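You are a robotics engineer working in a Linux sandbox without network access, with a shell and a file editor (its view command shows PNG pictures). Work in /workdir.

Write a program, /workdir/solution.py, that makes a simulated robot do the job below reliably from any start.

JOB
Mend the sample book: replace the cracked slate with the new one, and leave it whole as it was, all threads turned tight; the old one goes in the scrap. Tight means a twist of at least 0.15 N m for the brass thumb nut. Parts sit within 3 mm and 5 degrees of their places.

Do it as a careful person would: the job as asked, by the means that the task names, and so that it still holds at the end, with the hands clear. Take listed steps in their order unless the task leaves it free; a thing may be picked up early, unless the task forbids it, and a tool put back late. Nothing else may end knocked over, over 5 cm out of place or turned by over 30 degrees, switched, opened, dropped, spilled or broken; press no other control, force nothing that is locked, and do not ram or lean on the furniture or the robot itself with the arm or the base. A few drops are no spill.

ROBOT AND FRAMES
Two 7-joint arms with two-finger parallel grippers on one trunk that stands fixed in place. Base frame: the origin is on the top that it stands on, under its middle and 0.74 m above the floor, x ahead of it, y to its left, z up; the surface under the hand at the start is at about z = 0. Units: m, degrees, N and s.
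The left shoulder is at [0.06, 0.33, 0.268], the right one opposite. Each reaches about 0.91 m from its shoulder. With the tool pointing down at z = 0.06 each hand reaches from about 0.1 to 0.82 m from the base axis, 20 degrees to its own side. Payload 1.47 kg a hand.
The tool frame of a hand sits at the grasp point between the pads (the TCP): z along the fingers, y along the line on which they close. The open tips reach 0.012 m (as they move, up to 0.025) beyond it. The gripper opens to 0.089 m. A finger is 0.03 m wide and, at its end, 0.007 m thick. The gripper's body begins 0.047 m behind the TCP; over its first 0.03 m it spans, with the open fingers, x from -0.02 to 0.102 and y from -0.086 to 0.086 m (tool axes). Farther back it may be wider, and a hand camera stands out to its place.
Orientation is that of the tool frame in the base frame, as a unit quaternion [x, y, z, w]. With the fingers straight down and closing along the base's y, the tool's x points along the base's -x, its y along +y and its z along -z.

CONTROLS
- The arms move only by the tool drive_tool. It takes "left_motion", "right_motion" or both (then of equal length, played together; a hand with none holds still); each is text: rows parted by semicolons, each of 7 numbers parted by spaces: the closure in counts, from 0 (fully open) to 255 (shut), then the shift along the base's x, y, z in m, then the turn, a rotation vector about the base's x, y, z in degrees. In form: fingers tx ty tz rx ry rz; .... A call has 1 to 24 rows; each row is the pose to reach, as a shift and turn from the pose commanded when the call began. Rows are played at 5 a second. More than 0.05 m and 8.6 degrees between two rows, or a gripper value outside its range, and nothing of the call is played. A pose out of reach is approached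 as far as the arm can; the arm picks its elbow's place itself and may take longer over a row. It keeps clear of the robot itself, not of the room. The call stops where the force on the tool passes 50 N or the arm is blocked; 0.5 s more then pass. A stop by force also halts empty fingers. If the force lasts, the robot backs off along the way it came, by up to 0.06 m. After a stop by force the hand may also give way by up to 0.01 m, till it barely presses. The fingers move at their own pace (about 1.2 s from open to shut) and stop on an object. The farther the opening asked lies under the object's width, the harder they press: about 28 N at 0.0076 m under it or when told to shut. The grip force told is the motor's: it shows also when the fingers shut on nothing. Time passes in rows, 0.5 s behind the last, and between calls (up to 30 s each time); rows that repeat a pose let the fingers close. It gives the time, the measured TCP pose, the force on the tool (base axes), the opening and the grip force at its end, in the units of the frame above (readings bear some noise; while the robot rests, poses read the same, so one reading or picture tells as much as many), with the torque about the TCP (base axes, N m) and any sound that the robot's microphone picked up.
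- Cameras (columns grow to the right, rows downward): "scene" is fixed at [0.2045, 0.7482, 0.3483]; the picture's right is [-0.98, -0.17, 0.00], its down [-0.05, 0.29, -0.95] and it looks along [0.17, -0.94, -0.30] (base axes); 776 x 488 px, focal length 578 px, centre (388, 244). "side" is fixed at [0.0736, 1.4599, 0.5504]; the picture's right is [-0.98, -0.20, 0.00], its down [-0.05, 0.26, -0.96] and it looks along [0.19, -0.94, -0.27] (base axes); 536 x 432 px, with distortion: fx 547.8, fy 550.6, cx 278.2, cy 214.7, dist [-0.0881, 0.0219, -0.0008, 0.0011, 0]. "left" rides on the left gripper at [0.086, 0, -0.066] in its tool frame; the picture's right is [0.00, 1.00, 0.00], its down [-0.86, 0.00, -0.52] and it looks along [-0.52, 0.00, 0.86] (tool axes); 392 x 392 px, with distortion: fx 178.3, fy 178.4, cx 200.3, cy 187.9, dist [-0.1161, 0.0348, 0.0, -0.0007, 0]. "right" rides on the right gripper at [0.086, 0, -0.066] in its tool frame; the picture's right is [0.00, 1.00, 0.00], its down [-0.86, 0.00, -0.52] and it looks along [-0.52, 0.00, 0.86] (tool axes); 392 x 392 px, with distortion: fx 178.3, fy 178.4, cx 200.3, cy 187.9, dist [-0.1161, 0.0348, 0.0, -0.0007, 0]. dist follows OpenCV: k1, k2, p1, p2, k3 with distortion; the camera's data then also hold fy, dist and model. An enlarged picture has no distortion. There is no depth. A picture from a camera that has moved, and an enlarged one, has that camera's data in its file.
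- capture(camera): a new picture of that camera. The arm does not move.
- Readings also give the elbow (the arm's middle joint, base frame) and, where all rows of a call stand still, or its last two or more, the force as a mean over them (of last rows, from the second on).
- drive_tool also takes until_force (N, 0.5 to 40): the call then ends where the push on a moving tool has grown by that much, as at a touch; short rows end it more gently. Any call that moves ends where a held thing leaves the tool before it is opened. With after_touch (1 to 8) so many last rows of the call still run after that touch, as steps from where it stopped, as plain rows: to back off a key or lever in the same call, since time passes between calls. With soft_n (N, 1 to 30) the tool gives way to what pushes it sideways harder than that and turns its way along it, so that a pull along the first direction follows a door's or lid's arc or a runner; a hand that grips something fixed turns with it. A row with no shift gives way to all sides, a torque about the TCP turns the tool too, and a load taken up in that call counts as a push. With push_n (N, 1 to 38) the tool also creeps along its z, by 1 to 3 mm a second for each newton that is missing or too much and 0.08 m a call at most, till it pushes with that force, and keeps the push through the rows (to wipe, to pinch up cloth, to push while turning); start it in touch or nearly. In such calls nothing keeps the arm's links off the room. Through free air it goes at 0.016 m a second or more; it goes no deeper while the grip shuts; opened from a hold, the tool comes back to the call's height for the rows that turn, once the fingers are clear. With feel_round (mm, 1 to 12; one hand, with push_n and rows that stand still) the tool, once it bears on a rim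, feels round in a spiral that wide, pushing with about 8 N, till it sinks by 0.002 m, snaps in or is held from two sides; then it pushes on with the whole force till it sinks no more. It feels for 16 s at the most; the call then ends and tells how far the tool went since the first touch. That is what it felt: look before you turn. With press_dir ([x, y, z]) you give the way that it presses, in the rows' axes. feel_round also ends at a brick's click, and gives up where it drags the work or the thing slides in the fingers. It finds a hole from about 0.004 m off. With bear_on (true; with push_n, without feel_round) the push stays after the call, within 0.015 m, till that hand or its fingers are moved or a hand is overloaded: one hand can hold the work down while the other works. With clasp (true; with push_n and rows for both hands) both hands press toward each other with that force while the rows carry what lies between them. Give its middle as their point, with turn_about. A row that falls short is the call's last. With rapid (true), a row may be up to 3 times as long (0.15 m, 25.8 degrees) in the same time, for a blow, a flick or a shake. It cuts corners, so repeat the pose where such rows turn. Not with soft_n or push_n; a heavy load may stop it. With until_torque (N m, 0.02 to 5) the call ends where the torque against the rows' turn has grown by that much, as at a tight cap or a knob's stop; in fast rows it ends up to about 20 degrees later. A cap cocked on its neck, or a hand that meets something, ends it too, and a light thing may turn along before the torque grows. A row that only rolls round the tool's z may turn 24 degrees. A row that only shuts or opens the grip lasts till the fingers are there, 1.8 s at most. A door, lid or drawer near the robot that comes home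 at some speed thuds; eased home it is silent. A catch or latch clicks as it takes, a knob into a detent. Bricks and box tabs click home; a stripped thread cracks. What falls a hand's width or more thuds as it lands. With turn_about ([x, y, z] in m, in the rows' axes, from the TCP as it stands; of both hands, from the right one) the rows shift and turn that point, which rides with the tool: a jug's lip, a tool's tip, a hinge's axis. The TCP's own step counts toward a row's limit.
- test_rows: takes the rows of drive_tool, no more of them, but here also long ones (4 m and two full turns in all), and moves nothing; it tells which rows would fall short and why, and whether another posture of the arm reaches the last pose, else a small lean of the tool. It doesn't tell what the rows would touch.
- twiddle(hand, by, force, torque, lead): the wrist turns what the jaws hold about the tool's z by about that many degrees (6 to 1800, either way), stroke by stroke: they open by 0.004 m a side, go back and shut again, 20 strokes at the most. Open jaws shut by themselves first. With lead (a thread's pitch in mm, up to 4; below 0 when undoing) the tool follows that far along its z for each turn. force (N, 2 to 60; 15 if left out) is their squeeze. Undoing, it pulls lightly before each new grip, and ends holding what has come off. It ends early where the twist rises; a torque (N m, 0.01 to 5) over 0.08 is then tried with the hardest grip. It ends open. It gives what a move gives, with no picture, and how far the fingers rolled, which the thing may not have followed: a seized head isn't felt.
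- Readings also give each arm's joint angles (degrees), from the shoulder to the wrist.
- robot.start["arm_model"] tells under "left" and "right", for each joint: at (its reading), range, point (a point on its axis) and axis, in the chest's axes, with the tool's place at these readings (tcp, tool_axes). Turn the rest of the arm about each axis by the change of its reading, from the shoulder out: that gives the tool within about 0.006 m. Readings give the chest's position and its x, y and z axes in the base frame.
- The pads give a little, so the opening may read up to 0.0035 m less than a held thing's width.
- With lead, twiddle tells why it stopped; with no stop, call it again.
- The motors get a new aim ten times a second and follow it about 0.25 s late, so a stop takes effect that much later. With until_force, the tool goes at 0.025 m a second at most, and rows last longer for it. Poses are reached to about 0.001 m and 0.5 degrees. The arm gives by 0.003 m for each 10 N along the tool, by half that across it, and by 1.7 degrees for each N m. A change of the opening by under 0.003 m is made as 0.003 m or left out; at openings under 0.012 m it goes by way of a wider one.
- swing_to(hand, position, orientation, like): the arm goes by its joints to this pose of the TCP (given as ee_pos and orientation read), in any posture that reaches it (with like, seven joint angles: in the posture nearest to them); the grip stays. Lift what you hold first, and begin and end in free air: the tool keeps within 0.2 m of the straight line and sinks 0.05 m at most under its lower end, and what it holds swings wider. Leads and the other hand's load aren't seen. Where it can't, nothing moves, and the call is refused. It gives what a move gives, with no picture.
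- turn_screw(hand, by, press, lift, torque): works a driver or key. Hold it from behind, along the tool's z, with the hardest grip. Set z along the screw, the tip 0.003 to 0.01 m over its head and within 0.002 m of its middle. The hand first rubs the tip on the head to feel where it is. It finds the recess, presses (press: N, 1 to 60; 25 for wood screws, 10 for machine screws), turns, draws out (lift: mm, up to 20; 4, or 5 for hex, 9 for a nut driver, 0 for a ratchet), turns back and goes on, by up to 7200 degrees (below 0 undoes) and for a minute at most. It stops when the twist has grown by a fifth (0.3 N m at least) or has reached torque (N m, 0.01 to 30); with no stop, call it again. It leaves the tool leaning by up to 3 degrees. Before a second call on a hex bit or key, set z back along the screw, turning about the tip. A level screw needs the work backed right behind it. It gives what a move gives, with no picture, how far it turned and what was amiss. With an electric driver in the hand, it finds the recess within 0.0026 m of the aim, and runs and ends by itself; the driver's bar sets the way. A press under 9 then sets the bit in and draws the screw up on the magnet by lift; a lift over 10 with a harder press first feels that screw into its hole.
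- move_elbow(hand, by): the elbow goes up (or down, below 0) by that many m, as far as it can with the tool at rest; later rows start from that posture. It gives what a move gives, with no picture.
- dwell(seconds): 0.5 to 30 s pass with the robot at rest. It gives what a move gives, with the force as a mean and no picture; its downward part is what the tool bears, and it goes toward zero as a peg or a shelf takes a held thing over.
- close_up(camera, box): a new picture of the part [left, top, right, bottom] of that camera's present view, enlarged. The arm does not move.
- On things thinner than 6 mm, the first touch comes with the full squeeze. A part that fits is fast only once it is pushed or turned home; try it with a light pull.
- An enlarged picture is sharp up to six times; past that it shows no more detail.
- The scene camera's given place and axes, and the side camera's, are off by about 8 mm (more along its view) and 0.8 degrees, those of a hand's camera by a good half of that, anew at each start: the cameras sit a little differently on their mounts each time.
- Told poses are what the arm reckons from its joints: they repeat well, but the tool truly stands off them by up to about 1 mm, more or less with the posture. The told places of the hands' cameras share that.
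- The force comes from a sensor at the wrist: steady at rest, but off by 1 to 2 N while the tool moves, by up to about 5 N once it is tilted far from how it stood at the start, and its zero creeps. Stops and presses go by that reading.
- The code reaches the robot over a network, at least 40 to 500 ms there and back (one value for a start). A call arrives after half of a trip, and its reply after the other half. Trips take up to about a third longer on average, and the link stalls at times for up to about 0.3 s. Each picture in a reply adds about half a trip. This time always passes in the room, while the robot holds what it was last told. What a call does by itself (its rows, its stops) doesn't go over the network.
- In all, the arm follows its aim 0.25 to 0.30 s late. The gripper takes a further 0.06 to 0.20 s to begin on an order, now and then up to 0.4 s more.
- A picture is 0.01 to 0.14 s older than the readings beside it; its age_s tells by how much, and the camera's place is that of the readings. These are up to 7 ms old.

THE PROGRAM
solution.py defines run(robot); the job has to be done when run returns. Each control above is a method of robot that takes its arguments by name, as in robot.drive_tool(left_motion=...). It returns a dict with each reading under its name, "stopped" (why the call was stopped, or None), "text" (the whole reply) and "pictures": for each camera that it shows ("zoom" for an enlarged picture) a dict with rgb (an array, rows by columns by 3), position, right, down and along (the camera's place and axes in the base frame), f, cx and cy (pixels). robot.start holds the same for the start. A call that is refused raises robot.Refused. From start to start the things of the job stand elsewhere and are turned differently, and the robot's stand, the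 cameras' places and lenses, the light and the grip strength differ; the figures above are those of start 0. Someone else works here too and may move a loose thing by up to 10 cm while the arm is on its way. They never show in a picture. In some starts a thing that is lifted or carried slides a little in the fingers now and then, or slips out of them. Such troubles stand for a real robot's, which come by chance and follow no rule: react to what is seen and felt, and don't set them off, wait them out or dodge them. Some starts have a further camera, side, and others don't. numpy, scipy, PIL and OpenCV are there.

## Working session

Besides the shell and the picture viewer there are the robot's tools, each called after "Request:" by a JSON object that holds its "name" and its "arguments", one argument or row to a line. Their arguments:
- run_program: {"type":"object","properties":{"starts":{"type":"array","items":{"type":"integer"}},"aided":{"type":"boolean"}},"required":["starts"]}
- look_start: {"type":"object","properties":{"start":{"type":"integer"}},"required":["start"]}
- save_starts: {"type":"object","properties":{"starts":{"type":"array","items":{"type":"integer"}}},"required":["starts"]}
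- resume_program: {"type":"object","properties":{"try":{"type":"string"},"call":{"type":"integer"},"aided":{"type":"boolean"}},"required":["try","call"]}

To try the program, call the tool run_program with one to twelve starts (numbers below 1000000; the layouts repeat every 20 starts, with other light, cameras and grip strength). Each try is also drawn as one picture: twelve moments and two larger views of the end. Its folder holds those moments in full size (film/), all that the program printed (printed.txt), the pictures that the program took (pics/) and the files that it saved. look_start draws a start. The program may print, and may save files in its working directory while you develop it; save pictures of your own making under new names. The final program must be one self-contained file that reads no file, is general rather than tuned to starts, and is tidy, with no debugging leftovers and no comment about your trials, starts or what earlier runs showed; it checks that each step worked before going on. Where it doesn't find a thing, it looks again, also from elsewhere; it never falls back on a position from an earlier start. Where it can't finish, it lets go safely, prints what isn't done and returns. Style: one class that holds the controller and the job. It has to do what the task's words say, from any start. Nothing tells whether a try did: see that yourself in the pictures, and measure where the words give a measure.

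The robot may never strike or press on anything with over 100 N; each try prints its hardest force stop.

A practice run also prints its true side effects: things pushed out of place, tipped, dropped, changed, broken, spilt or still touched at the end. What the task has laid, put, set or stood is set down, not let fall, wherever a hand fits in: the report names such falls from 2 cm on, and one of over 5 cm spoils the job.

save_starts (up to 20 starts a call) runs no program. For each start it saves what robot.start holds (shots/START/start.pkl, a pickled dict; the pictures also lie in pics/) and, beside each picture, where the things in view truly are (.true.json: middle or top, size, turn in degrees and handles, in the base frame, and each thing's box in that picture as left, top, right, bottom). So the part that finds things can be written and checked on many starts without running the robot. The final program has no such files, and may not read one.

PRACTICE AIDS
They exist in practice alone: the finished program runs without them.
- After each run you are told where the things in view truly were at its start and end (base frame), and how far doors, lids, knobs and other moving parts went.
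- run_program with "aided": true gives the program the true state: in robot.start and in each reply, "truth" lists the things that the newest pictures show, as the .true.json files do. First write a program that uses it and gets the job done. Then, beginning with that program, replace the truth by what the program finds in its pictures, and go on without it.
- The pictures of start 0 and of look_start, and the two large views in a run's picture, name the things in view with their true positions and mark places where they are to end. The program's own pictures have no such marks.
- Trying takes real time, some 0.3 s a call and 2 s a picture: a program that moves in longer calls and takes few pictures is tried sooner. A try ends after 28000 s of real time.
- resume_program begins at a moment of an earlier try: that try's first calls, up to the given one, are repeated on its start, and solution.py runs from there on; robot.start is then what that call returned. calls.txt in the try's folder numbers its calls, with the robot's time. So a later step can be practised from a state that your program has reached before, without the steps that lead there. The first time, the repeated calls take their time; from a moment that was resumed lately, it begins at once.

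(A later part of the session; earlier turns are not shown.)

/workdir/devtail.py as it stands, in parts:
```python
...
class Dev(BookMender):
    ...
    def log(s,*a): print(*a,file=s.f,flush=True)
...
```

Request:
{"name": "run_program", "arguments": {
  "starts": [20,21,22,23,24,26,27,38],
  "aided": true
}}

```text
start 20: the program ran to its end; ended at 2259 s after 1104 calls; force stops 0; side effects: none; picture: runs/031_start20/film.png
truly, at the start (base frame, m): sample book back middle [0.387, -0.143, 0.039], turned -132.0 degrees; cork sample middle [0.387, -0.143, 0.021], turned -132.0 degrees; brick sample middle [0.387, -0.143, 0.031], turned -132.0 degrees; new slate middle [0.276, -0.373, 0.005], turned 157.0 degrees; oak sample middle [0.387, -0.143, 0.051], turned -132.0 degrees; sample book cover middle [0.387, -0.143, 0.061], turned -132.0 degrees; brass thumb nut middle [0.427, -0.099, 0.073], turned -132.0 degrees; cracked slate middle [0.387, -0.143, 0.041], turned -132.0 degrees; scrap top [0.359, 0.162, 0.004], turned -107.0 degrees; scrap tray middle [0.359, 0.162, 0.013], turned -107.0 degrees; sample book leaflet middle [0.656, -0.11, 0.133], turned -104.0 degrees
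truly, at the end (base frame, m): sample book back middle [0.387, -0.144, 0.039], turned -132.0 degrees; cork sample middle [0.387, -0.144, 0.021], turned -132.0 degrees; brick sample middle [0.387, -0.144, 0.031], turned -132.0 degrees; new slate middle [0.359, -0.08, 0.013], turned -132.0 degrees; oak sample middle [0.185, -0.071, 0.005], turned -80.0 degrees; sample book cover middle [0.299, -0.036, 0.005], turned -139.0 degrees; brass thumb nut middle [0.29, 0.007, 0.007], turned -27.0 degrees; cracked slate middle [0.359, 0.164, 0.009], turned -106.0 degrees; scrap top [0.359, 0.162, 0.004], turned -107.0 degrees; scrap tray middle [0.359, 0.162, 0.013], turned -107.0 degrees; sample book leaflet middle [0.656, -0.11, 0.133], turned -104.0 degrees
DROP cover lift 121
Trying again: the cover left the fingers
Trying again: the fingers missed the cover
DROP sample lift 156
Trying again: the sample left the fingers
Trying again: the fingers met something on the way to the sample
DROP cracked slate lift 299
Trying again: the cracked slate left the fingers
Trying again: the fingers missed the new slate
DROP new slate post 379
Trying again: the new slate left the fingers
Trying again: the fingers met something on the way to the new slate
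Stopped: a step failed 40 times
Not done: the new slate is not in the book; the book is not closed; the nut is not tight
calls 1104 time 2259.2

start 21: the program ran to its end; ended at 3774 s after 2003 calls; force stops 0; side effects: none; picture: runs/031_start21/film.png
truly, at the start (base frame, m): sample book back middle [0.449, -0.022, 0.039], turned -111.0 degrees; cork sample middle [0.449, -0.022, 0.021], turned -111.0 degrees; brick sample middle [0.449, -0.022, 0.031], turned -111.0 degrees; new slate middle [0.18, -0.165, 0.005], turned -85.0 degrees; oak sample middle [0.449, -0.022, 0.051], turned -111.0 degrees; sample book cover middle [0.449, -0.022, 0.061], turned -111.0 degrees; brass thumb nut middle [0.471, 0.034, 0.073], turned -111.0 degrees; cracked slate middle [0.449, -0.022, 0.041], turned -111.0 degrees; scrap top [0.254, 0.089, 0.004], turned -103.0 degrees; scrap tray middle [0.254, 0.089, 0.013], turned -103.0 degrees; sample book leaflet middle [0.671, -0.047, 0.133], turned -84.0 degrees
truly, at the end (base frame, m): sample book back middle [0.449, -0.022, 0.039], turned -111.0 degrees; cork sample middle [0.449, -0.022, 0.021], turned -111.0 degrees; brick sample middle [0.449, -0.022, 0.031], turned -111.0 degrees; new slate middle [0.449, -0.022, 0.041], turned -111.0 degrees; oak sample middle [0.449, -0.022, 0.051], turned -111.0 degrees; sample book cover middle [0.449, -0.021, 0.061], turned -110.0 degrees; brass thumb nut middle [0.47, 0.034, 0.073], turned -26.0 degrees; cracked slate middle [0.241, 0.094, 0.009], turned -109.0 degrees; scrap top [0.24, 0.094, 0.004], turned -109.0 degrees; sample book leaflet middle [0.682, -0.048, 0.133], turned -86.0 degrees; scrap tray middle [0.24, 0.094, 0.013], turned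 -109.0 degrees
cked slate lift 257
Trying again: the cracked slate left the fingers
Trying again: the cracked slate left the fingers
Trying again: the cracked slate left the fingers
Trying again: the scrap tray was not where it had been
Trying again: the scrap tray was not where it had been
Trying again: the scrap tray was not where it had been
Trying again: the cracked slate left the fingers
Trying again: the scrap tray was not where it had been
Trying again: the fingers missed the cracked slate
Trying again: the scrap tray was not where it had been
Trying again: the scrap tray was not where it had been
Trying again: the cracked slate left the fingers
Trying again: the scrap tray was not where it had been
Trying again: the cracked slate left the fingers
Trying again: the scrap tray was not where it had been
Trying again: the scrap tray was not where it had been
Trying again: the scrap tray was not where it had been
Trying again: the scrap tray was not where it had been
Trying again: the scrap tray was not where it had been
Trying again: the scrap tray was not where it had been
Trying again: the scrap tray was not where it had been
Trying again: the cracked slate left the fingers
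Trying again: the cracked slate left the fingers
Trying again: the cracked slate left the fingers
Trying again: the scrap tray was not where it had been
Trying again: the scrap tray was not where it had been
Trying again: the scrap tray was not where it had been
Trying again: the scrap tray was not where it had been
Trying again: the scrap tray was not where it had been
Trying again: the cracked slate left the fingers
Trying again: the scrap tray was not where it had been
Trying again: the scrap tray was not where it had been
Trying again: the new slate left the fingers
DROP new slate post 1224
Trying again: the new slate left the fingers
Trying again: the fingers met something on the way to the new slate
DROP new slate post 1298
Trying again: the new slate left the fingers
DROP sample post 1369
Trying again: the sample left the fingers
DROP sample post 1408
Trying again: the sample left the fingers
DROP cover post 1607
Trying again: the cover left the fingers
DROP cover post 1705
Trying again: the cover left the fingers
Trying again: the cover left the fingers
DROP thumb nut post 1840
Trying again: the thumb nut left the fingers
DROP thumb nut post 1882
Trying again: the thumb nut left the fingers
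Trying again: the thumb nut has shifted in the fingers
The book is mended.
calls 2003 time 3774.3

start 22: the program ran to its end; ended at 1717 s after 942 calls; force stops 0; side effects: none; picture: runs/031_start22/film.png
truly, at the start (base frame, m): sample book back middle [0.255, -0.207, 0.039], turned -160.0 degrees; cork sample middle [0.255, -0.207, 0.021], turned -160.0 degrees; brick sample middle [0.255, -0.207, 0.031], turned -160.0 degrees; new slate middle [0.282, -0.39, 0.005], turned 108.0 degrees; oak sample middle [0.255, -0.207, 0.051], turned -160.0 degrees; sample book cover middle [0.255, -0.207, 0.061], turned -160.0 degrees; brass thumb nut middle [0.312, -0.187, 0.073], turned -160.0 degrees; cracked slate middle [0.255, -0.207, 0.041], turned -160.0 degrees; scrap top [0.236, 0.165, 0.004], turned -74.0 degrees; sample book leaflet middle [0.563, -0.027, 0.133], turned -103.0 degrees; scrap tray middle [0.236, 0.165, 0.013], turned -74.0 degrees; tape measure middle [0.63, -0.7, 0.033], turned -115.0 degrees
truly, at the end (base frame, m): sample book back middle [0.256, -0.208, 0.039], turned -160.0 degrees; cork sample middle [0.256, -0.208, 0.021], turned -160.0 degrees; brick sample middle [0.256, -0.208, 0.031], turned -160.0 degrees; new slate middle [0.308, -0.254, 0.014], turned -160.0 degrees; oak sample middle [0.351, -0.02, 0.005], turned -10.0 degrees; sample book cover middle [0.14, -0.07, 0.005], turned -140.0 degrees; brass thumb nut middle [0.269, -0.069, 0.007], turned -63.0 degrees; cracked slate middle [0.239, 0.166, 0.009], turned 107.0 degrees; scrap top [0.236, 0.165, 0.004], turned -74.0 degrees; sample book leaflet middle [0.563, -0.027, 0.133], turned -103.0 degrees
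DROP cover lift 121
Trying again: the cover left the fingers
Trying again: the arm stopped in row 1 (right hand): the held thing left the tool; the commanded pose is now the measured one
Trying again: the fingers met something on the way to the cover
Trying again: the fingers met something on the way to the cover
DROP sample lift 201
Trying again: the sample left the fingers
Trying again: the fingers met something on the way to the sample
DROP cracked slate lift 281
Trying again: the cracked slate left the fingers
DROP new slate post 344
Trying again: the new slate left the fingers
Stopped: a step failed 40 times
Not done: the new slate is not in the book; the book is not closed; the nut is not tight
calls 942 time 1717.4

start 23: the program ran to its end; ended at 2174 s after 1049 calls; force stops 0; side effects: none; picture: runs/031_start23/film.png
truly, at the start (base frame, m): sample book back middle [0.285, -0.27, 0.039], turned -111.0 degrees; cork sample middle [0.285, -0.27, 0.021], turned -111.0 degrees; brick sample middle [0.285, -0.27, 0.031], turned -111.0 degrees; new slate middle [0.313, -0.499, 0.005], turned 2.0 degrees; oak sample middle [0.285, -0.27, 0.051], turned -111.0 degrees; sample book cover middle [0.285, -0.27, 0.061], turned -111.0 degrees; brass thumb nut middle [0.306, -0.214, 0.073], turned -111.0 degrees; cracked slate middle [0.285, -0.27, 0.041], turned -111.0 degrees; scrap top [0.368, 0.114, 0.004], turned -109.0 degrees; sample book leaflet middle [0.608, -0.083, 0.133], turned -99.0 degrees; scrap tray middle [0.368, 0.114, 0.013], turned -109.0 degrees
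truly, at the end (base frame, m): sample book back middle [0.285, -0.27, 0.039], turned -111.0 degrees; cork sample middle [0.285, -0.27, 0.021], turned -111.0 degrees; brick sample middle [0.285, -0.27, 0.031], turned -111.0 degrees; new slate middle [0.342, -0.282, 0.014], turned -111.0 degrees; oak sample middle [0.461, -0.412, 0.005], turned -90.0 degrees; sample book cover middle [0.178, -0.11, 0.005], turned -110.0 degrees; brass thumb nut middle [0.352, -0.081, 0.007], turned -27.0 degrees; cracked slate middle [0.37, 0.113, 0.009], turned -109.0 degrees; scrap top [0.368, 0.114, 0.004], turned -109.0 degrees; sample book leaflet middle [0.608, -0.083, 0.133], turned -99.0 degrees; scrap tray middle [0.368, 0.114, 0.013], turned -109.0 degrees
DROP cover lift 121
Trying again: the cover left the fingers
DROP sample lift 156
Trying again: the sample left the fingers
DROP cracked slate lift 194
Trying again: the cracked slate left the fingers
Trying again: the new slate left the fingers
DROP new slate post 259
Trying again: the new slate left the fingers
Stopped: a step failed 40 times
Not done: the new slate is not in the book; the book is not closed; the nut is not tight
calls 1049 time 2173.5

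start 24: the program ran to its end; ended at 3188 s after 1353 calls; force stops 0; side effects: none; picture: runs/031_start24/film.png
truly, at the start (base frame, m): sample book back middle [0.192, -0.188, 0.039], turned -93.0 degrees; cork sample middle [0.192, -0.188, 0.021], turned -93.0 degrees; brick sample middle [0.192, -0.188, 0.031], turned -93.0 degrees; new slate middle [0.345, -0.288, 0.005], turned -110.0 degrees; oak sample middle [0.192, -0.188, 0.051], turned -93.0 degrees; sample book cover middle [0.192, -0.188, 0.061], turned -93.0 degrees; brass thumb nut middle [0.196, -0.128, 0.073], turned -93.0 degrees; cracked slate middle [0.192, -0.188, 0.041], turned -93.0 degrees; scrap top [0.326, 0.061, 0.004], turned -103.0 degrees; sample book leaflet middle [0.609, -0.197, 0.133], turned -77.0 degrees; scrap tray middle [0.326, 0.061, 0.013], turned -103.0 degrees
truly, at the end (base frame, m): sample book back middle [0.193, -0.189, 0.039], turned -93.0 degrees; cork sample middle [0.193, -0.189, 0.021], turned -93.0 degrees; brick sample middle [0.192, -0.189, 0.031], turned -93.0 degrees; new slate middle [0.236, -0.226, 0.022], turned -93.0 degrees; oak sample middle [0.42, -0.398, 0.005], turned -100.0 degrees; sample book cover middle [0.112, -0.133, 0.005], turned -98.0 degrees; brass thumb nut middle [0.011, -0.102, 0.007], turned 2.0 degrees; cracked slate middle [0.324, 0.056, 0.009], turned -104.0 degrees; scrap top [0.326, 0.061, 0.004], turned -103.0 degrees; scrap tray middle [0.326, 0.061, 0.013], turned -103.0 degrees; sample book leaflet middle [0.609, -0.197, 0.133], turned -77.0 degrees
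Trying again: the thumb nut left the fingers
DROP cover lift 132
Trying again: the cover left the fingers
Trying again: the fingers missed the cover
Trying again: the fingers met something on the way to the cover
Trying again: the arm stopped in row 18 (right hand): the arm was blocked (arm near the robot's body); the commanded pose is now the measured one
Trying again: the fingers met something on the way to the cover
Trying again: the fingers met something on the way to the cover
Trying again: the fingers met something on the way to the cover
Trying again: the arm stopped in row 1 (right hand): the held thing left the tool; the commanded pose is now the measured one
Trying again: the arm fell short of its aim
Trying again: the arm stopped in row 1 (right hand): the held thing left the tool; the commanded pose is now the measured one
Trying again: the arm stopped in row 1 (right hand): the held thing left the tool; the commanded pose is now the measured one
DROP sample lift 340
Trying again: the sample left the fingers
Trying again: the fingers met something on the way to the sample
Trying again: the fingers met something on the way to the sample
DROP cracked slate lift 410
Trying again: the cracked slate left the fingers
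Trying again: the new slate left the fingers
DROP new slate post 480
Trying again: the new slate left the fingers
Stopped: a step failed 40 times
Not done: the new slate is not in the book; the book is not closed; the nut is not tight
calls 1353 time 3187.3

start 26: the program ran to its end; ended at 1900 s after 952 calls; force stops 0; side effects: none; picture: runs/031_start26/film.png
truly, at the start (base frame, m): sample book back middle [0.317, -0.246, 0.039], turned -38.0 degrees; cork sample middle [0.317, -0.246, 0.021], turned -38.0 degrees; brick sample middle [0.317, -0.246, 0.031], turned -38.0 degrees; new slate middle [0.259, -0.479, 0.005], turned -140.0 degrees; oak sample middle [0.317, -0.246, 0.051], turned -38.0 degrees; sample book cover middle [0.317, -0.246, 0.061], turned -38.0 degrees; brass thumb nut middle [0.27, -0.208, 0.073], turned -38.0 degrees; cracked slate middle [0.317, -0.246, 0.041], turned -38.0 degrees; scrap top [0.326, 0.018, 0.004], turned -74.0 degrees; scrap tray middle [0.326, 0.018, 0.013], turned -74.0 degrees; sample book leaflet middle [0.605, -0.375, 0.133], turned -94.0 degrees
truly, at the end (base frame, m): sample book back middle [0.317, -0.246, 0.039], turned -38.0 degrees; cork sample middle [0.316, -0.247, 0.021], turned -38.0 degrees; brick sample middle [0.316, -0.247, 0.031], turned -38.0 degrees; new slate middle [0.259, -0.479, 0.005], turned -140.0 degrees; oak sample middle [0.598, -0.04, 0.005], turned -90.0 degrees; sample book cover middle [0.49, -0.049, 0.005], turned -80.0 degrees; brass thumb nut middle [0.17, -0.111, 0.007], turned 57.0 degrees; cracked slate middle [0.349, -0.203, 0.015], turned -38.0 degrees; scrap top [0.326, 0.018, 0.004], turned -74.0 degrees; scrap tray middle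 [0.326, 0.018, 0.013], turned -74.0 degrees; sample book leaflet middle [0.605, -0.375, 0.133], turned -94.0 degrees
DROP cover lift 125
Trying again: the cover left the fingers
DROP sample lift 164
Trying again: the sample left the fingers
DROP cracked slate lift 224
Trying again: the cracked slate left the fingers
Stopped: a step failed 40 times
Not done: the cracked slate is not in the scrap; the new slate is not in the book; the book is not closed; the nut is not tight
calls 952 time 1899.8

start 27: the program ran to its end; ended at 1766 s after 938 calls; force stops 0; side effects: none; picture: runs/031_start27/film.png
truly, at the start (base frame, m): sample book back middle [0.211, -0.052, 0.039], turned -86.0 degrees; cork sample middle [0.211, -0.052, 0.021], turned -86.0 degrees; brick sample middle [0.211, -0.052, 0.031], turned -86.0 degrees; new slate middle [0.258, -0.379, 0.005], turned -177.0 degrees; oak sample middle [0.211, -0.052, 0.051], turned -86.0 degrees; sample book cover middle [0.211, -0.052, 0.061], turned -86.0 degrees; brass thumb nut middle [0.207, 0.008, 0.073], turned -86.0 degrees; cracked slate middle [0.211, -0.052, 0.041], turned -86.0 degrees; scrap top [0.422, 0.078, 0.004], turned -122.0 degrees; sample book leaflet middle [0.652, -0.19, 0.133], turned -92.0 degrees; scrap tray middle [0.422, 0.078, 0.013], turned -122.0 degrees
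truly, at the end (base frame, m): sample book back middle [0.211, -0.052, 0.039], turned -86.0 degrees; cork sample middle [0.211, -0.052, 0.021], turned -86.0 degrees; brick sample middle [0.21, -0.051, 0.031], turned -86.0 degrees; new slate middle [0.258, -0.379, 0.005], turned -177.0 degrees; oak sample middle [0.088, -0.016, 0.005], turned -83.0 degrees; sample book cover middle [0.37, -0.162, 0.005], turned -80.0 degrees; brass thumb nut middle [0.231, 0.14, 0.007], turned -27.0 degrees; cracked slate middle [0.267, -0.027, 0.014], turned -86.0 degrees; scrap top [0.422, 0.078, 0.004], turned -122.0 degrees; scrap tray middle [0.422, 0.078, 0.013], turned -122.0 degrees; sample book leaflet middle [0.652, -0.19, 0.133], turned -92.0 degrees
DROP cover lift 121
Trying again: the cover left the fingers
DROP sample lift 157
Trying again: the sample left the fingers
DROP cracked slate lift 193
Trying again: the cracked slate left the fingers
Stopped: a step failed 40 times
Not done: the cracked slate is not in the scrap; the new slate is not in the book; the book is not closed; the nut is not tight
calls 938 time 1766.1

start 38: the program ran to its end; ended at 933 s after 458 calls; force stops 0; side effects: none; picture: runs/031_start38/film.png
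truly, at the start (base frame, m): sample book back middle [0.217, -0.287, 0.039], turned -81.0 degrees; cork sample middle [0.217, -0.287, 0.021], turned -81.0 degrees; brick sample middle [0.217, -0.287, 0.031], turned -81.0 degrees; new slate middle [0.323, -0.214, 0.005], turned -85.0 degrees; oak sample middle [0.217, -0.287, 0.051], turned -81.0 degrees; sample book cover middle [0.217, -0.287, 0.061], turned -81.0 degrees; brass thumb nut middle [0.207, -0.227, 0.073], turned -81.0 degrees; cracked slate middle [0.217, -0.287, 0.041], turned -81.0 degrees; scrap top [0.318, 0.097, 0.004], turned -93.0 degrees; sample book leaflet middle [0.567, -0.097, 0.133], turned -92.0 degrees; scrap tray middle [0.318, 0.097, 0.013], turned -93.0 degrees
truly, at the end (base frame, m): 
DROP cover lift 179
Trying again: the cover left the fingers
Trying again: the cover is out of reach
Trying again: the cover is out of reach
Trying again: the cover is out of reach
Trying again: the cover is out of reach
Trying again: the cover is out of reach
Trying again: the cover is out of reach
Trying again: the cover is out of reach
Trying again: the cover is out of reach
Trying again: the cover is out of reach
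Trying again: the cover is out of reach
Trying again: the cover is out of reach
Trying again: the cover is out of reach
Trying again: the cover is out of reach
Trying again: the cover is out of reach
Trying again: the cover is out of reach
Trying again: the cover is out of reach
Trying again: the cover is out of reach
Trying again: the cover is out of reach
Trying again: the cover is out of reach
Trying again: the cover is out of reach
Trying again: the cover is out of reach
Trying again: the cover is out of reach
Trying again: the cover is out of reach
Trying again: the cover is out of reach
Trying again: the cover is out of reach
Trying again: the cover is out of reach
Trying again: the cover is out of reach
Trying again: the cover is out of reach
Trying again: the cover is out of reach
Trying again: the cover is out of reach
Trying again: the cover is out of reach
Trying again: the cover is out of reach
Trying again: the cover is out of reach
Trying again: the cover is out of reach
Trying again: the cover is out of reach
Trying again: the cover is out of reach
Trying again: the cover is out of reach
Trying again: the cover is out of reach
Trying again: the cover is out of reach
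Stopped: a step failed 40 times
Not done: the book is not opened; the cracked slate is not in the scrap; the new slate is not in the book; the book is not closed; the nut is not tight
calls 458 time 932.5
```

```bash
cd /workdir && cat > ev.sh <<'E'
#!/bin/bash
# ev.sh run from to : events only
awk -v a=$2 -v b=$3 '/^[0-9]/{n=$1} n>=a && n<=b && /^   [A-Z]/{print n,$0}' runs/$1/log.txt | sed -E 's/, /,/g; s/  +/ /g; s/\.00//g' | cut -c1-${4:-150}
E
chmod +x ev.sh; for r in 22:344:385 23:259:300 26:224:262 27:193:230; do IFS=: read s a b <<< "$r"; echo "== $s"; ./ev.sh 031_start$s $a $b | head -12; done
```

```text
== 22
344 DROP new slate post [22. 8.]
345 RECOVER None
356 SILHOUETTE new slate (294.0 -241.9 22.0 y19.30 t0.01,45.83) 53 truth [0.294,-0.241,0.022] -161.0 49
356 REFINED (294.5 -241.4 21.3 y-160.84 t0.13,-43.50) 49 inverted False
356 NOTE new slate (295.7 -245.0 24.6 y-160.84 t0.13,-43.50) moved 44.5 truth [0.294,-0.241,0.022] -161.0 49
356 GRIP new slate None
356 DRAG new slate (295.7 -245.0 24.6 y-160.84 t0.13,-43.50)
373 SILHOUETTE new slate (295.0 -241.9 22.1 y19.88 t0.02,45.94) 53 truth [0.295,-0.241,0.022] -160.0 48
373 REFINED (295.1 -241.0 21.3 y-160.35 t0.02,-42.67) 48 inverted False
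373 NOTE new slate (296.4 -244.6 24.7 y-160.35 t0.02,-42.67) moved 30.2 truth [0.295,-0.241,0.022] -160.0 48
373 GRIP new slate None
373 DRAG new slate (296.4 -244.6 24.7 y-160.35 t0.02,-42.67)
== 23
259 DROP new slate post [ 5. 13.]
260 RECOVER None
272 SILHOUETTE new slate (336.1 -278.5 19.8 y69.12 t0.01,39.01) 43 truth [0.335,-0.28,0.017] -111.0 29
272 REFINED (334.4 -277.9 17.1 y-110.88 t-0.04,-27.23) 28 inverted False
272 NOTE new slate (336.6 -278.8 21.5 y-110.88 t-0.04,-27.23) moved 51.3 truth [0.335,-0.28,0.017] -111.0 29
272 GRIP new slate None
272 DRAG new slate (336.6 -278.8 21.5 y-110.88 t-0.04,-27.23)
294 SILHOUETTE new slate (336.6 -278.7 19.7 y-110.69 t-0.08,-38.42) 42 truth [0.335,-0.279,0.016] -111.0 28
294 REFINED (335.2 -278.0 17.2 y-110.80 t-0.37,-27.57) 29 inverted False
294 NOTE new slate (337.4 -278.9 21.6 y-110.80 t-0.37,-27.57) moved 29.2 truth [0.335,-0.279,0.016] -111.0 28
294 GRIP new slate None
294 DRAG new slate (337.4 -278.9 21.6 y-110.80 t-0.37,-27.57)
== 26
224 DROP cracked slate lift [3. 3.]
225 RECOVER None
236 SILHOUETTE cracked slate (347.8 -204.2 20.2 y-38.03 t0.47,-37.48) 41 truth [0.347,-0.206,0.016] -38.0 28
236 REFINED (346.9 -206.2 16.5 y-38.19 t0.16,-26.77) 28 inverted False
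236 NOTE cracked slate (348.3 -204.4 20.9 y-38.19 t0.16,-26.77) moved 47.8 truth [0.347,-0.206,0.016] -38.0 28
236 GRIP cracked slate None
236 DRAG cracked slate (348.3 -204.4 20.9 y-38.19 t0.16,-26.77)
255 SILHOUETTE cracked slate (348.3 -204.2 20.4 y-37.93 t0.25,-37.99) 42 truth [0.347,-0.206,0.016] -38.0 28
255 REFINED (347.0 -205.9 16.2 y-38.12 t0.20,-26.74) 28 inverted False
255 NOTE cracked slate (348.4 -204.1 20.6 y-38.12 t0.20,-26.74) moved 29.8 truth [0.347,-0.206,0.016] -38.0 28
255 GRIP cracked slate None
255 DRAG cracked slate (348.4 -204.1 20.6 y-38.12 t0.20,-26.74)
== 27
193 DROP cracked slate lift [ 7. 11.]
194 RECOVER None
202 NOTE cracked slate (265.3 -27.6 18.0 y-85.77 t-0,0) moved 49.3 truth [0.264,-0.028,0.015] -86.0 24
202 GRIP cracked slate None
202 DRAG cracked slate (265.3 -27.6 18.0 y-85.77 t-0,0)
221 SILHOUETTE cracked slate (264.7 -28.3 17.5 y94.13 t0.15,32.42) 34 truth [0.264,-0.028,0.015] -86.0 24
221 REFINED (263.9 -27.3 15.9 y-85.84 t-0,-22.70) 23 inverted False
221 NOTE cracked slate (265.8 -27.2 20.5 y-85.84 t-0,-22.70) moved 29.8 truth [0.264,-0.028,0.015] -86.0 24
221 GRIP cracked slate None
221 DRAG cracked slate (265.8 -27.2 20.5 y-85.84 t-0,-22.70)
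```

```bash
cd /workdir && wc -l main.py && sed -n 1,420p main.py
```

```text
1475 main.py
"""Mend the sample book: change its cracked slate for the new one.

The thumb nut is undone, the samples above the cracked slate are laid aside, the cracked slate
goes in the scrap tray, and the book is built up again round the new slate and screwed tight.
The right arm does the work. Things are found with its hand camera; the last millimetres are
felt with its wrist sensor. Lengths are in m, angles in degrees, poses are 4 x 4 matrices in
the base frame. The pose of a thing is that of the middle of its top face.
"""
import itertools
import math
from types import SimpleNamespace

import cv2
import numpy as np
from scipy import ndimage
from scipy.optimize import least_squares, minimize
from scipy.spatial.transform import Rotation

# The parts. A plate's x axis points from its hole for the post to its hole for the pin.
SIZE = {'plate': (0.17, 0.05, 0.01), 'nut': (0.0294, 0.0294, 0.014), 'tray': (0.23, 0.115, 0.026)}
BACK_SIZE = (0.2, 0.08, 0.016)
LABEL_SIZE, LABEL_CENTRE = (0.07, 0.024), (0.008, 0.0, 0.0007)
POST_X, POST_WIDTH, POST_TOP, POST_SHOULDER = -0.06, 0.008, 0.078, 0.063
PIN_X, PIN_WIDTH, PIN_TOP = 0.06, 0.004, 0.0648
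COVER_TOP, NUT_TOP = 0.066, 0.08
TRAY_FLOOR, TRAY_WALL = 0.004, 0.005
THREAD_PITCH, THREAD_LENGTH = 0.00125, 0.008
SNUG_TORQUE, TIGHT_TORQUE = 0.15, 0.28

# Colours as ln(red / green), ln(blue / green) and ln(green), less those of the table.
BLUE = np.array([-0.37, 0.63, -0.55])
SLATE = np.array([-0.105, 0.24, -0.55])
RED = np.array([1.0, 0.12, -0.9])
BRASS = np.array([0.13, -0.55, -0.15])
PAPER = np.array([-0.05, 0.16, 0.15])

# The hand.
FINGERS_DOWN = np.diag([1.0, -1.0, -1.0, 1.0])
FULL_OPENING = 0.0888
GRIP_HEIGHT = {'plate': 0.0145, 'nut': 0.0135}
OPENING = {'plate': 0.066, 'nut': 0.044}
CARRY_HEIGHT, HOVER_HEIGHT, SWING_HEIGHT = 0.115, 0.14, 0.33
END_GRIP, PAD_MIDDLE = 0.06, 0.019
SIDE_STIFFNESS, TWIST_STIFFNESS = 6700.0, 0.6

# The arm's stances: the wrist plain (0) or, for work near the shoulder, flipped to either side.
REACH = {0: (0.222, 0.68), 1: (0.14, 0.46), -1: (0.14, 0.46)}
WRIST_RANGE = {0: (-135.0, 135.0), 1: (0.0, 115.0), -1: (-115.0, 0.0)}
STROKE = {0: (-75.0, 75.0), 1: (5.0, 88.0), -1: (-88.0, -5.0)}
CAMERA_OFFSET, CAMERA_KEEP_OUT, TRUNK_KEEP_OUT, LEFT_ARM_KEEP_OUT = 0.086, 0.165, 0.13, 0.188

# The map of the table: its cell, and the x and y of its cells.
CELL = 0.005
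MAP_X, MAP_Y = np.arange(0.0, 0.75, CELL), np.arange(-0.85, 0.5, CELL)


class BookMender:
    """The controller of the robot and the steps of the job."""

    def __init__(self, robot):
        self.robot = robot
        self.reading = robot.start
        self.shoulder = np.add(robot.start['chest position'], robot.start['arm_model']['right']['point'][0])[:2]
        self.aim, self.closure, self.stance = self.tool(), 0, 0
        self.awkward, self.strained = [], False
        self.lens = robot.start['pictures']['right']
        self.bracket = np.linalg.inv(self.tool()) @ self.told_pose(self.lens)
        self.mount_error, self.table_colour = np.eye(4), None
        self.held, self.in_hand, self.misses = None, None, 0
        self.free = np.zeros((len(MAP_X), len(MAP_Y)), bool)
        self.tall = ~self.free
        self.top = self.thing('cover', 'plate', BLUE)
        self.new_slate = self.thing('new slate', 'plate', SLATE)
        self.cracked_slate = None
        self.tray = self.thing('scrap tray', 'tray', RED)
        self.nut = self.thing('thumb nut', 'nut', BRASS)
        self.things = [self.top, self.new_slate, self.tray, self.nut]
        self.to_do = ['the book is not opened', 'the cracked slate is not in the scrap',
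                      'the new slate is not in the book', 'the book is not closed', 'the nut is not tight']

    # ------------------------------------------------------------------ geometry

    @staticmethod
    def thing(name, shape, colour, pose=None):
        return SimpleNamespace(name=name, shape=shape, colour=colour, pose=pose, inverted=False)

    @staticmethod
    def frame(position, yaw=0.0):
        pose = np.eye(4)
        pose[:3, :3] = Rotation.from_euler('z', yaw, degrees=True).as_matrix()
        pose[:3, 3] = position
        return pose

    @staticmethod
    def nudge(change):
        """The pose made of a shift and a rotation vector in radians."""
        pose = np.eye(4)
        pose[:3, :3] = Rotation.from_rotvec(change[3:6]).as_matrix()
        pose[:3, 3] = change[:3]
        return pose

    @staticmethod
    def shifted(pose, x=0.0, y=0.0, z=0.0):
        moved = pose.copy()
        moved[:3, 3] += (x, y, z)
        return moved

    @staticmethod
    def carry(pose, points):
        return np.asarray(points, float) @ pose[:3, :3].T + pose[:3, 3]

    @staticmethod
    def wrap(angle):
        return (angle + 180.0) % 360.0 - 180.0

    @staticmethod
    def yaw(pose):
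        return math.degrees(math.atan2(pose[1, 0], pose[0, 0]))

    @staticmethod
    def tilt(pose):
        return math.degrees(math.acos(min(1.0, abs(pose[2, 2]))))

    @staticmethod
    def turn(start, end):
        return Rotation.from_matrix(end[:3, :3] @ start[:3, :3].T).as_rotvec(degrees=True)

    @staticmethod
    def gap(one, other, axes=3):
        return float(np.linalg.norm(one[:axes, 3] - other[:axes, 3]))

    @staticmethod
    def corners(length, width, z=0.0):
        return np.array([(x * length / 2, y * width / 2, z) for x, y in ((1, 1), (-1, 1), (-1, -1), (1, -1))])

    def vertices(self, shape):
        length, width, depth = SIZE[shape]
        if shape == 'nut':
            return np.array([(length / 2 * math.cos(angle), length / 2 * math.sin(angle), z)
                             for z in (0.0, -depth) for angle in np.radians(range(0, 360, 30))])
        return np.vstack([self.corners(length, width, z) for z in (0.0, -depth)])

    def at_height(self, pose, z):
        return self.shifted(pose, z=z - pose[2, 3])

    def level(self, pose, z=None):
        return self.frame((pose[0, 3], pose[1, 3], pose[2, 3] if z is None else z), self.yaw(pose))

    def upright(self, xy, z, yaw):
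        """The tool pose with the fingers straight down and the camera's side toward yaw."""
        return self.frame((xy[0], xy[1], z), yaw) @ FINGERS_DOWN

    def polar(self, xy):
        """Distance and azimuth of a point from the shoulder."""
        x, y = np.moveaxis(np.asarray(xy) - self.shoulder, -1, 0)
        return np.hypot(x, y), np.degrees(np.arctan2(y, x))

    def from_polar(self, distance, azimuth, z, wrist):
        """The upright tool pose there, the camera's side turned by wrist from pointing away from the shoulder."""
        way = np.array([math.cos(math.radians(azimuth)), math.sin(math.radians(azimuth))])
        return self.upright(self.shoulder + distance * way, z, azimuth + wrist)

    def range_left(self, xy, stance):
        """How far a point is within the arm's range in a stance, and from the robot's other parts."""
        distance, azimuth = self.polar(xy)
        near, far = REACH[stance]
        far = far - 0.006 * np.maximum(0, -stance * azimuth - 28)
        return np.min([distance - near, far - distance, 0.002 * ((75 if stance else 90) - abs(azimuth)),
                       np.linalg.norm(xy, axis=-1) - TRUNK_KEEP_OUT,
                       np.linalg.norm(xy - self.shoulder * (1, -1), axis=-1) - LEFT_ARM_KEEP_OUT], axis=0)

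    def leeway(self, xy, yaw, stance):
        """How far an upright tool is within reach in a stance: below 0 if it is not, 0 where the arm fell short."""
        (least, most), wrist = WRIST_RANGE[stance], self.wrap(yaw - self.polar(xy)[1])
        camera = xy + CAMERA_OFFSET * self.frame((0, 0, 0), yaw)[:2, 0]
        posts = ((self.shoulder, CAMERA_KEEP_OUT), (self.shoulder * (1, -1), CAMERA_KEEP_OUT), (0, TRUNK_KEEP_OUT - 0.03))
        shunned = [np.where(np.linalg.norm(xy - pose[:2, 3], axis=-1) < 0.04, 0.0, 1.0) for then, pose in self.awkward
                   if then == stance and abs(self.wrap(yaw - self.yaw(pose))) < 45]
        return np.min([self.range_left(xy, stance), 0.002 * (wrist - least), 0.002 * (most - wrist), *shunned,
                       *(np.linalg.norm(camera - centre, axis=-1) - radius for centre, radius in posts)], axis=0)

    def reaches(self, tool, stance, spare=0.0):
        return self.leeway(tool[:2, 3], self.yaw(tool), stance) >= spare

    # ------------------------------------------------------------------ motion

    def call(self, control, **arguments):
        reply = getattr(self.robot, control)(**arguments)
        if 'right_ee_pos' in reply:
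            self.reading = reply
        return reply

    def tool(self):
        pose = self.frame(self.reading['right_ee_pos'])
        pose[:3, :3] = Rotation.from_quat(self.reading['right_orientation']).as_matrix()
        return pose

    def force(self):
        return np.array(self.reading.get('right_mean force', self.reading['right_wrist_force']))

    def moment(self):
        return np.array(self.reading['right_moment'])

    def width(self):
        return self.reading['right_grip_width']

    def play(self, poses, guard=None, **options):
        """Drive the tool through the poses, one to a row. True if it met the guard's force or torque."""
        for first in range(0, len(poses), 24):
            chunk = poses[first:first + 24]
            rows = ['%d %.5f %.5f %.5f %.3f %.3f %.3f'
                    % (self.closure, *(pose[:3, 3] - self.aim[:3, 3]), *self.turn(self.aim, pose)) for pose in chunk]
            reply = self.call('drive_tool', right_motion=';'.join(rows), **(guard or {}), **options)
            short = any('out of reach' in key for key in reply)
            self.aim = self.tool() if reply['stopped'] or short or options else chunk[-1]
            self.check_hold()
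            if short and (self.gap(self.aim, chunk[-1]) > 0.002 or abs(self.turn(self.aim, chunk[-1])).max() > 2):
                self.awkward.append((self.stance, poses[-1]))
                self.strained = True
                raise RuntimeError('the arm fell short of its aim')
            if reply['stopped']:
                if guard is None or 'left the tool' in reply['stopped']:
                    raise RuntimeError('the arm ' + reply['stopped'])
                return True
        return False

    def holds(self, thing):
        return abs(self.width() - SIZE[thing.shape][1]) < 0.006

    def check_hold(self):
        if self.held is not None and not self.holds(self.held):
            lost, self.held = self.held, None
            lost.pose = self.level(self.tool() @ self.in_hand, SIZE[lost.shape][2])
            raise RuntimeError('the %s left the fingers' % lost.name)

    def line(self, goal, step, turn_step):
        """The poses, no farther apart than these steps, of the straight way to goal."""
        shift, turn = goal[:3, 3] - self.aim[:3, 3], self.turn(self.aim, goal)
        count = max(1, math.ceil(np.linalg.norm(shift) / step), math.ceil(np.linalg.norm(turn) / turn_step))
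        poses = []
        for share in np.arange(1, count + 1) / count:
            pose = self.shifted(self.aim, *(share * shift))
            pose[:3, :3] = Rotation.from_rotvec(share * turn, degrees=True).as_matrix() @ self.aim[:3, :3]
            poses.append(pose)
        return poses

    def move(self, goal, step=0.02, turn_step=6.0, rest=0, **guard):
        """Move the tool in a straight line and stay there for some rows. True if it met the guard."""
        return self.play(self.line(goal, step, turn_step) + [goal] * rest, guard or None)

    def set_opening(self, opening):
        closure = int(round(255 * (1 - opening / FULL_OPENING)))
        if closure != self.closure:
            self.closure = closure
            self.play([self.aim])

    def rise(self, height=HOVER_HEIGHT):
        if self.aim[2, 3] < height - 0.002:
            self.move(self.at_height(self.aim, height), step=0.03)

    def route(self, start, end):
        """A way with one bend at most: clear of the robot and of tall things, and with a load over bare table."""
        bends = np.stack(np.meshgrid(MAP_X[::6], MAP_Y[::6]), -1).reshape(-1, 2)
        bends = np.vstack([(start + end) / 2, bends])
        share = np.linspace(0, 1, 16)[:, None, None]
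        cost, toll = 0.0, 1 + 30 * np.maximum(0, 0.13 - self.clearance(self.tall))
        if self.held is not None:
            toll += 40 * np.maximum(0, 0.02 + 0.35 * SIZE[self.held.shape][0] - self.clearance(self.taken(self.held)))
        for fixed in (start, end):
            points = fixed + share * (bends - fixed)
            beyond = np.maximum(0, 0.005 - self.range_left(points, self.stance))
            cost = cost + np.linalg.norm(bends - fixed, axis=1) * (self.on_map(toll, points) + 1000 * beyond).mean(0)
        return np.array([start, bends[np.argmin(cost)], end])

    def travel(self, goal):
        """Rise clear of the work and go over the table to a pose that is clear of it too."""
        self.rise(min(HOVER_HEIGHT, goal[2, 3]))
        start = self.aim
        if self.gap(start, goal) < 0.0015 and np.linalg.norm(self.turn(start, goal)) < 1.0:
            return
        ends = (start, goal)
        way = self.route(start[:2, 3], goal[:2, 3])
        lengths = np.cumsum([0.0, *np.linalg.norm(np.diff(way, axis=0), axis=1) + 1e-9])
        wrists = [self.wrap(self.yaw(pose) - self.polar(pose[:2, 3])[1]) for pose in ends]
        leans = [Rotation.from_matrix((self.upright((0, 0), 0, self.yaw(pose)).T @ pose)[:3, :3]).as_rotvec()
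                 for pose in ends]

        def between(share):
            xy = np.array([np.interp(share * lengths[-1], lengths, way[:, axis]) for axis in (0, 1)])
            z, wrist, lean = ((1 - share) * a + share * b for a, b in ((start[2, 3], goal[2, 3]), wrists, leans))
            return self.from_polar(*self.polar(xy), z, wrist) @ self.nudge(np.r_[0, 0, 0, lean])

        for count in range(2, 200, 2):
            time = np.linspace(0, 1, count + 1)
            poses = [between(share) for share in (time + time ** 2 * (3 - 2 * time)) / 2]
            if all(self.gap(a, b) < 0.04 and np.linalg.norm(self.turn(a, b)) < 8.0
                   for a, b in zip(poses, poses[1:])):
                break
        self.play(poses[1:] + [goal])

    def swing(self, hand, goal, like):
        reply = self.call('swing_to', hand=hand, position=goal[:3, 3].tolist(), like=like,
                          orientation=Rotation.from_matrix(goal[:3, :3]).as_quat().tolist())
        self.aim = self.tool()
        if reply['stopped']:
            raise RuntimeError('the swing was stopped: ' + reply['stopped'])

    def take_stance(self, stance):
        """Change the wrist's stance, or mend a strained posture, with the hand empty and high over the table."""
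        def station(stance, z):
            return self.from_polar(0.2 if stance else 0.3, -20.0, z, 50.0 * stance)

        if stance == self.stance and not self.strained:
            return
        if stance and self.stance:
            self.take_stance(0)
        like = [-20 - 30 * stance, -25, 20 * stance, 130, -168 * stance, -75 if stance else 80, 113 * stance]
        for height in (SWING_HEIGHT, SWING_HEIGHT - 0.05, SWING_HEIGHT + 0.04):
            self.travel(station(self.stance, height))
            try:
                self.swing('right', station(stance, height), like)
            except self.robot.Refused:
                continue
            self.stance, self.strained = stance, False
            return
        raise RuntimeError('the wrist cannot change its stance')

    def make_ready(self):
        """Raise both hands, draw the left one in over its own base, and bring the right one over the table."""
        lifts = {hand: max(0.0, 0.38 - self.reading[hand + '_ee_pos'][2]) for hand in ('left', 'right')}
        self.call('drive_tool', **{hand + '_motion': ';'.join('0 0 0 %.4f 0 0 0' % z for z in np.linspace(0, lift, 10))
                                   for hand, lift in lifts.items()})
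        self.swing('left', self.upright((0.257, 0.365), 0.52, 10.0), [-10, -35, 0, 110, 0, 100, 0])
        self.swing('right', self.lookouts()[0], [30, -35, 0, 110, 0, 100, 30])

    # ------------------------------------------------------------------ pictures

    @staticmethod
    def told_pose(picture):
        pose = np.eye(4)
        axes = np.column_stack([picture['right'], picture['down'], picture['along']])
        pose[:3, :3], pose[:3, 3] = Rotation.from_matrix(axes).as_matrix(), picture['position']
        return pose

    def camera(self, view):
        return view.told @ self.mount_error

    def project(self, view, points, camera=None):
        """The pixels that show the points."""
        camera = self.camera(view) if camera is None else camera
        x, y, z = np.moveaxis((points - camera[:3, 3]) @ camera[:3, :3], -1, 0)
        x, y = x / np.maximum(z, 0.002), y / np.maximum(z, 0.002)
        lens = view.lens
        if lens.get('dist') is not None:
            k1, k2, p1, p2, k3 = lens['dist']
            r2 = np.minimum(x * x + y * y, 4.0)
            gain = 1 + r2 * (k1 + r2 * (k2 + r2 * k3))
            x, y = (x * gain + 2 * p1 * x * y + p2 * (r2 + 2 * x * x),
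                    y * gain + 2 * p2 * x * y + p1 * (r2 + 2 * y * y))
        return np.stack([lens['f'] * x + lens['cx'], lens.get('fy', lens['f']) * y + lens['cy']], -1) - 0.5

    @staticmethod
    def sample(image, pixels):
        """The image at a two-dimensional array of pixels; zero outside it."""
        pixels = np.clip(pixels, -9, 9999).astype(np.float32)
        return cv2.remap(image, pixels[..., 0], pixels[..., 1], cv2.INTER_LINEAR)

    def look(self, pose=None, shape=None, margin=0.02):
        """A picture from the hand's camera; with a pose and a shape, enlarged round that thing."""
        if pose is None:
            return self.read_picture(self.call('capture', camera='right')['pictures']['right'])
        wide = SimpleNamespace(lens=self.lens, told=self.tool() @ self.bracket)
        length, width, _ = SIZE[shape]
        pixels = self.project(wide, self.carry(pose, self.corners(length + 2 * margin, width + 2 * margin)))
        limit = np.array(self.lens['rgb'].shape[1::-1])
        pixels = np.clip(pixels, 0, limit)
        side = np.clip(np.ptp(pixels, axis=0).max(), limit.min() / 6, limit.min())
        corner = np.clip((pixels.min(0) + pixels.max(0) - side) / 2, 0, limit - side)
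        box = [int(edge) for edge in (*corner, *(corner + side))]
        return self.read_picture(self.call('close_up', camera='right', box=box)['pictures']['zoom'])

    def read_picture(self, picture):
        """A view: the picture, its colours against the table's, and the pixels that the hand leaves free."""
        rgb = np.asarray(picture['rgb'], np.float32)
        view = SimpleNamespace(lens=picture, told=self.told_pose(picture), rgb=rgb)
        red, green, blue = cv2.split(np.log(cv2.GaussianBlur(rgb, (0, 0), 0.7) + 4))
        colours = np.dstack([red - green, blue - green, green])
        view.clear = self.uncovered(view, self.finger_hulls())
        if self.table_colour is None:
            pixels = self.project(view, self.map_points()[30:100, 70:210])
            seen = self.sample(colours, pixels)[self.sample(view.clear, pixels) > 0.99]
            self.table_colour = np.median(seen, axis=0)
        table = self.table_colour
        bare = (np.linalg.norm(colours[..., :2] - table[:2], axis=2) < 0.06) & (colours[..., 2] > table[2] - 0.8)
        view.colours = colours - np.float32([*table[:2], np.median(colours[bare, 2]) if bare.mean() > 0.05 else table[2]])
        return view

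    @staticmethod
    def finger_reach(opening):
        """How far the tips stand beyond the TCP."""
        return 0.025 - 3.6 * (opening - 0.03) ** 2

    def finger_hulls(self):
        """Convex bodies that hold the fingers and the gripper's front, in the base frame."""
        inner, tip = self.width() / 2, self.finger_reach(self.width()) + 0.001
        hulls = [[(x, y, z) for x in (-0.04, 0.036) for y in (-0.07, 0.07) for z in (-0.047, -0.05)]]
        for side in (-1, 1):
            pad = [(inner, tip), (inner + 0.008, tip), (inner, tip - 0.045), (inner + 0.016, tip - 0.045)]
            link = [(inner, tip - 0.045), (inner + 0.022, tip - 0.045), (inner * 0.6, -0.05), (inner + 0.03, -0.05)]
            hulls += [[(x, side * y, z) for x in (-0.015, 0.015) for y, z in part] for part in (pad, link)]
        return [self.carry(self.tool(), hull) for hull in hulls]

    def uncovered(self, view, hulls):
        mask = np.ones(view.rgb.shape[:2], np.float32)
        for hull in hulls:
            pixels = np.clip(self.project(view, hull), -3000, 3000).astype(np.int32)
            cv2.fillConvexPoly(mask, cv2.convexHull(pixels), 0.0)
        return mask

    def clear_for(self, view, thing):
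```

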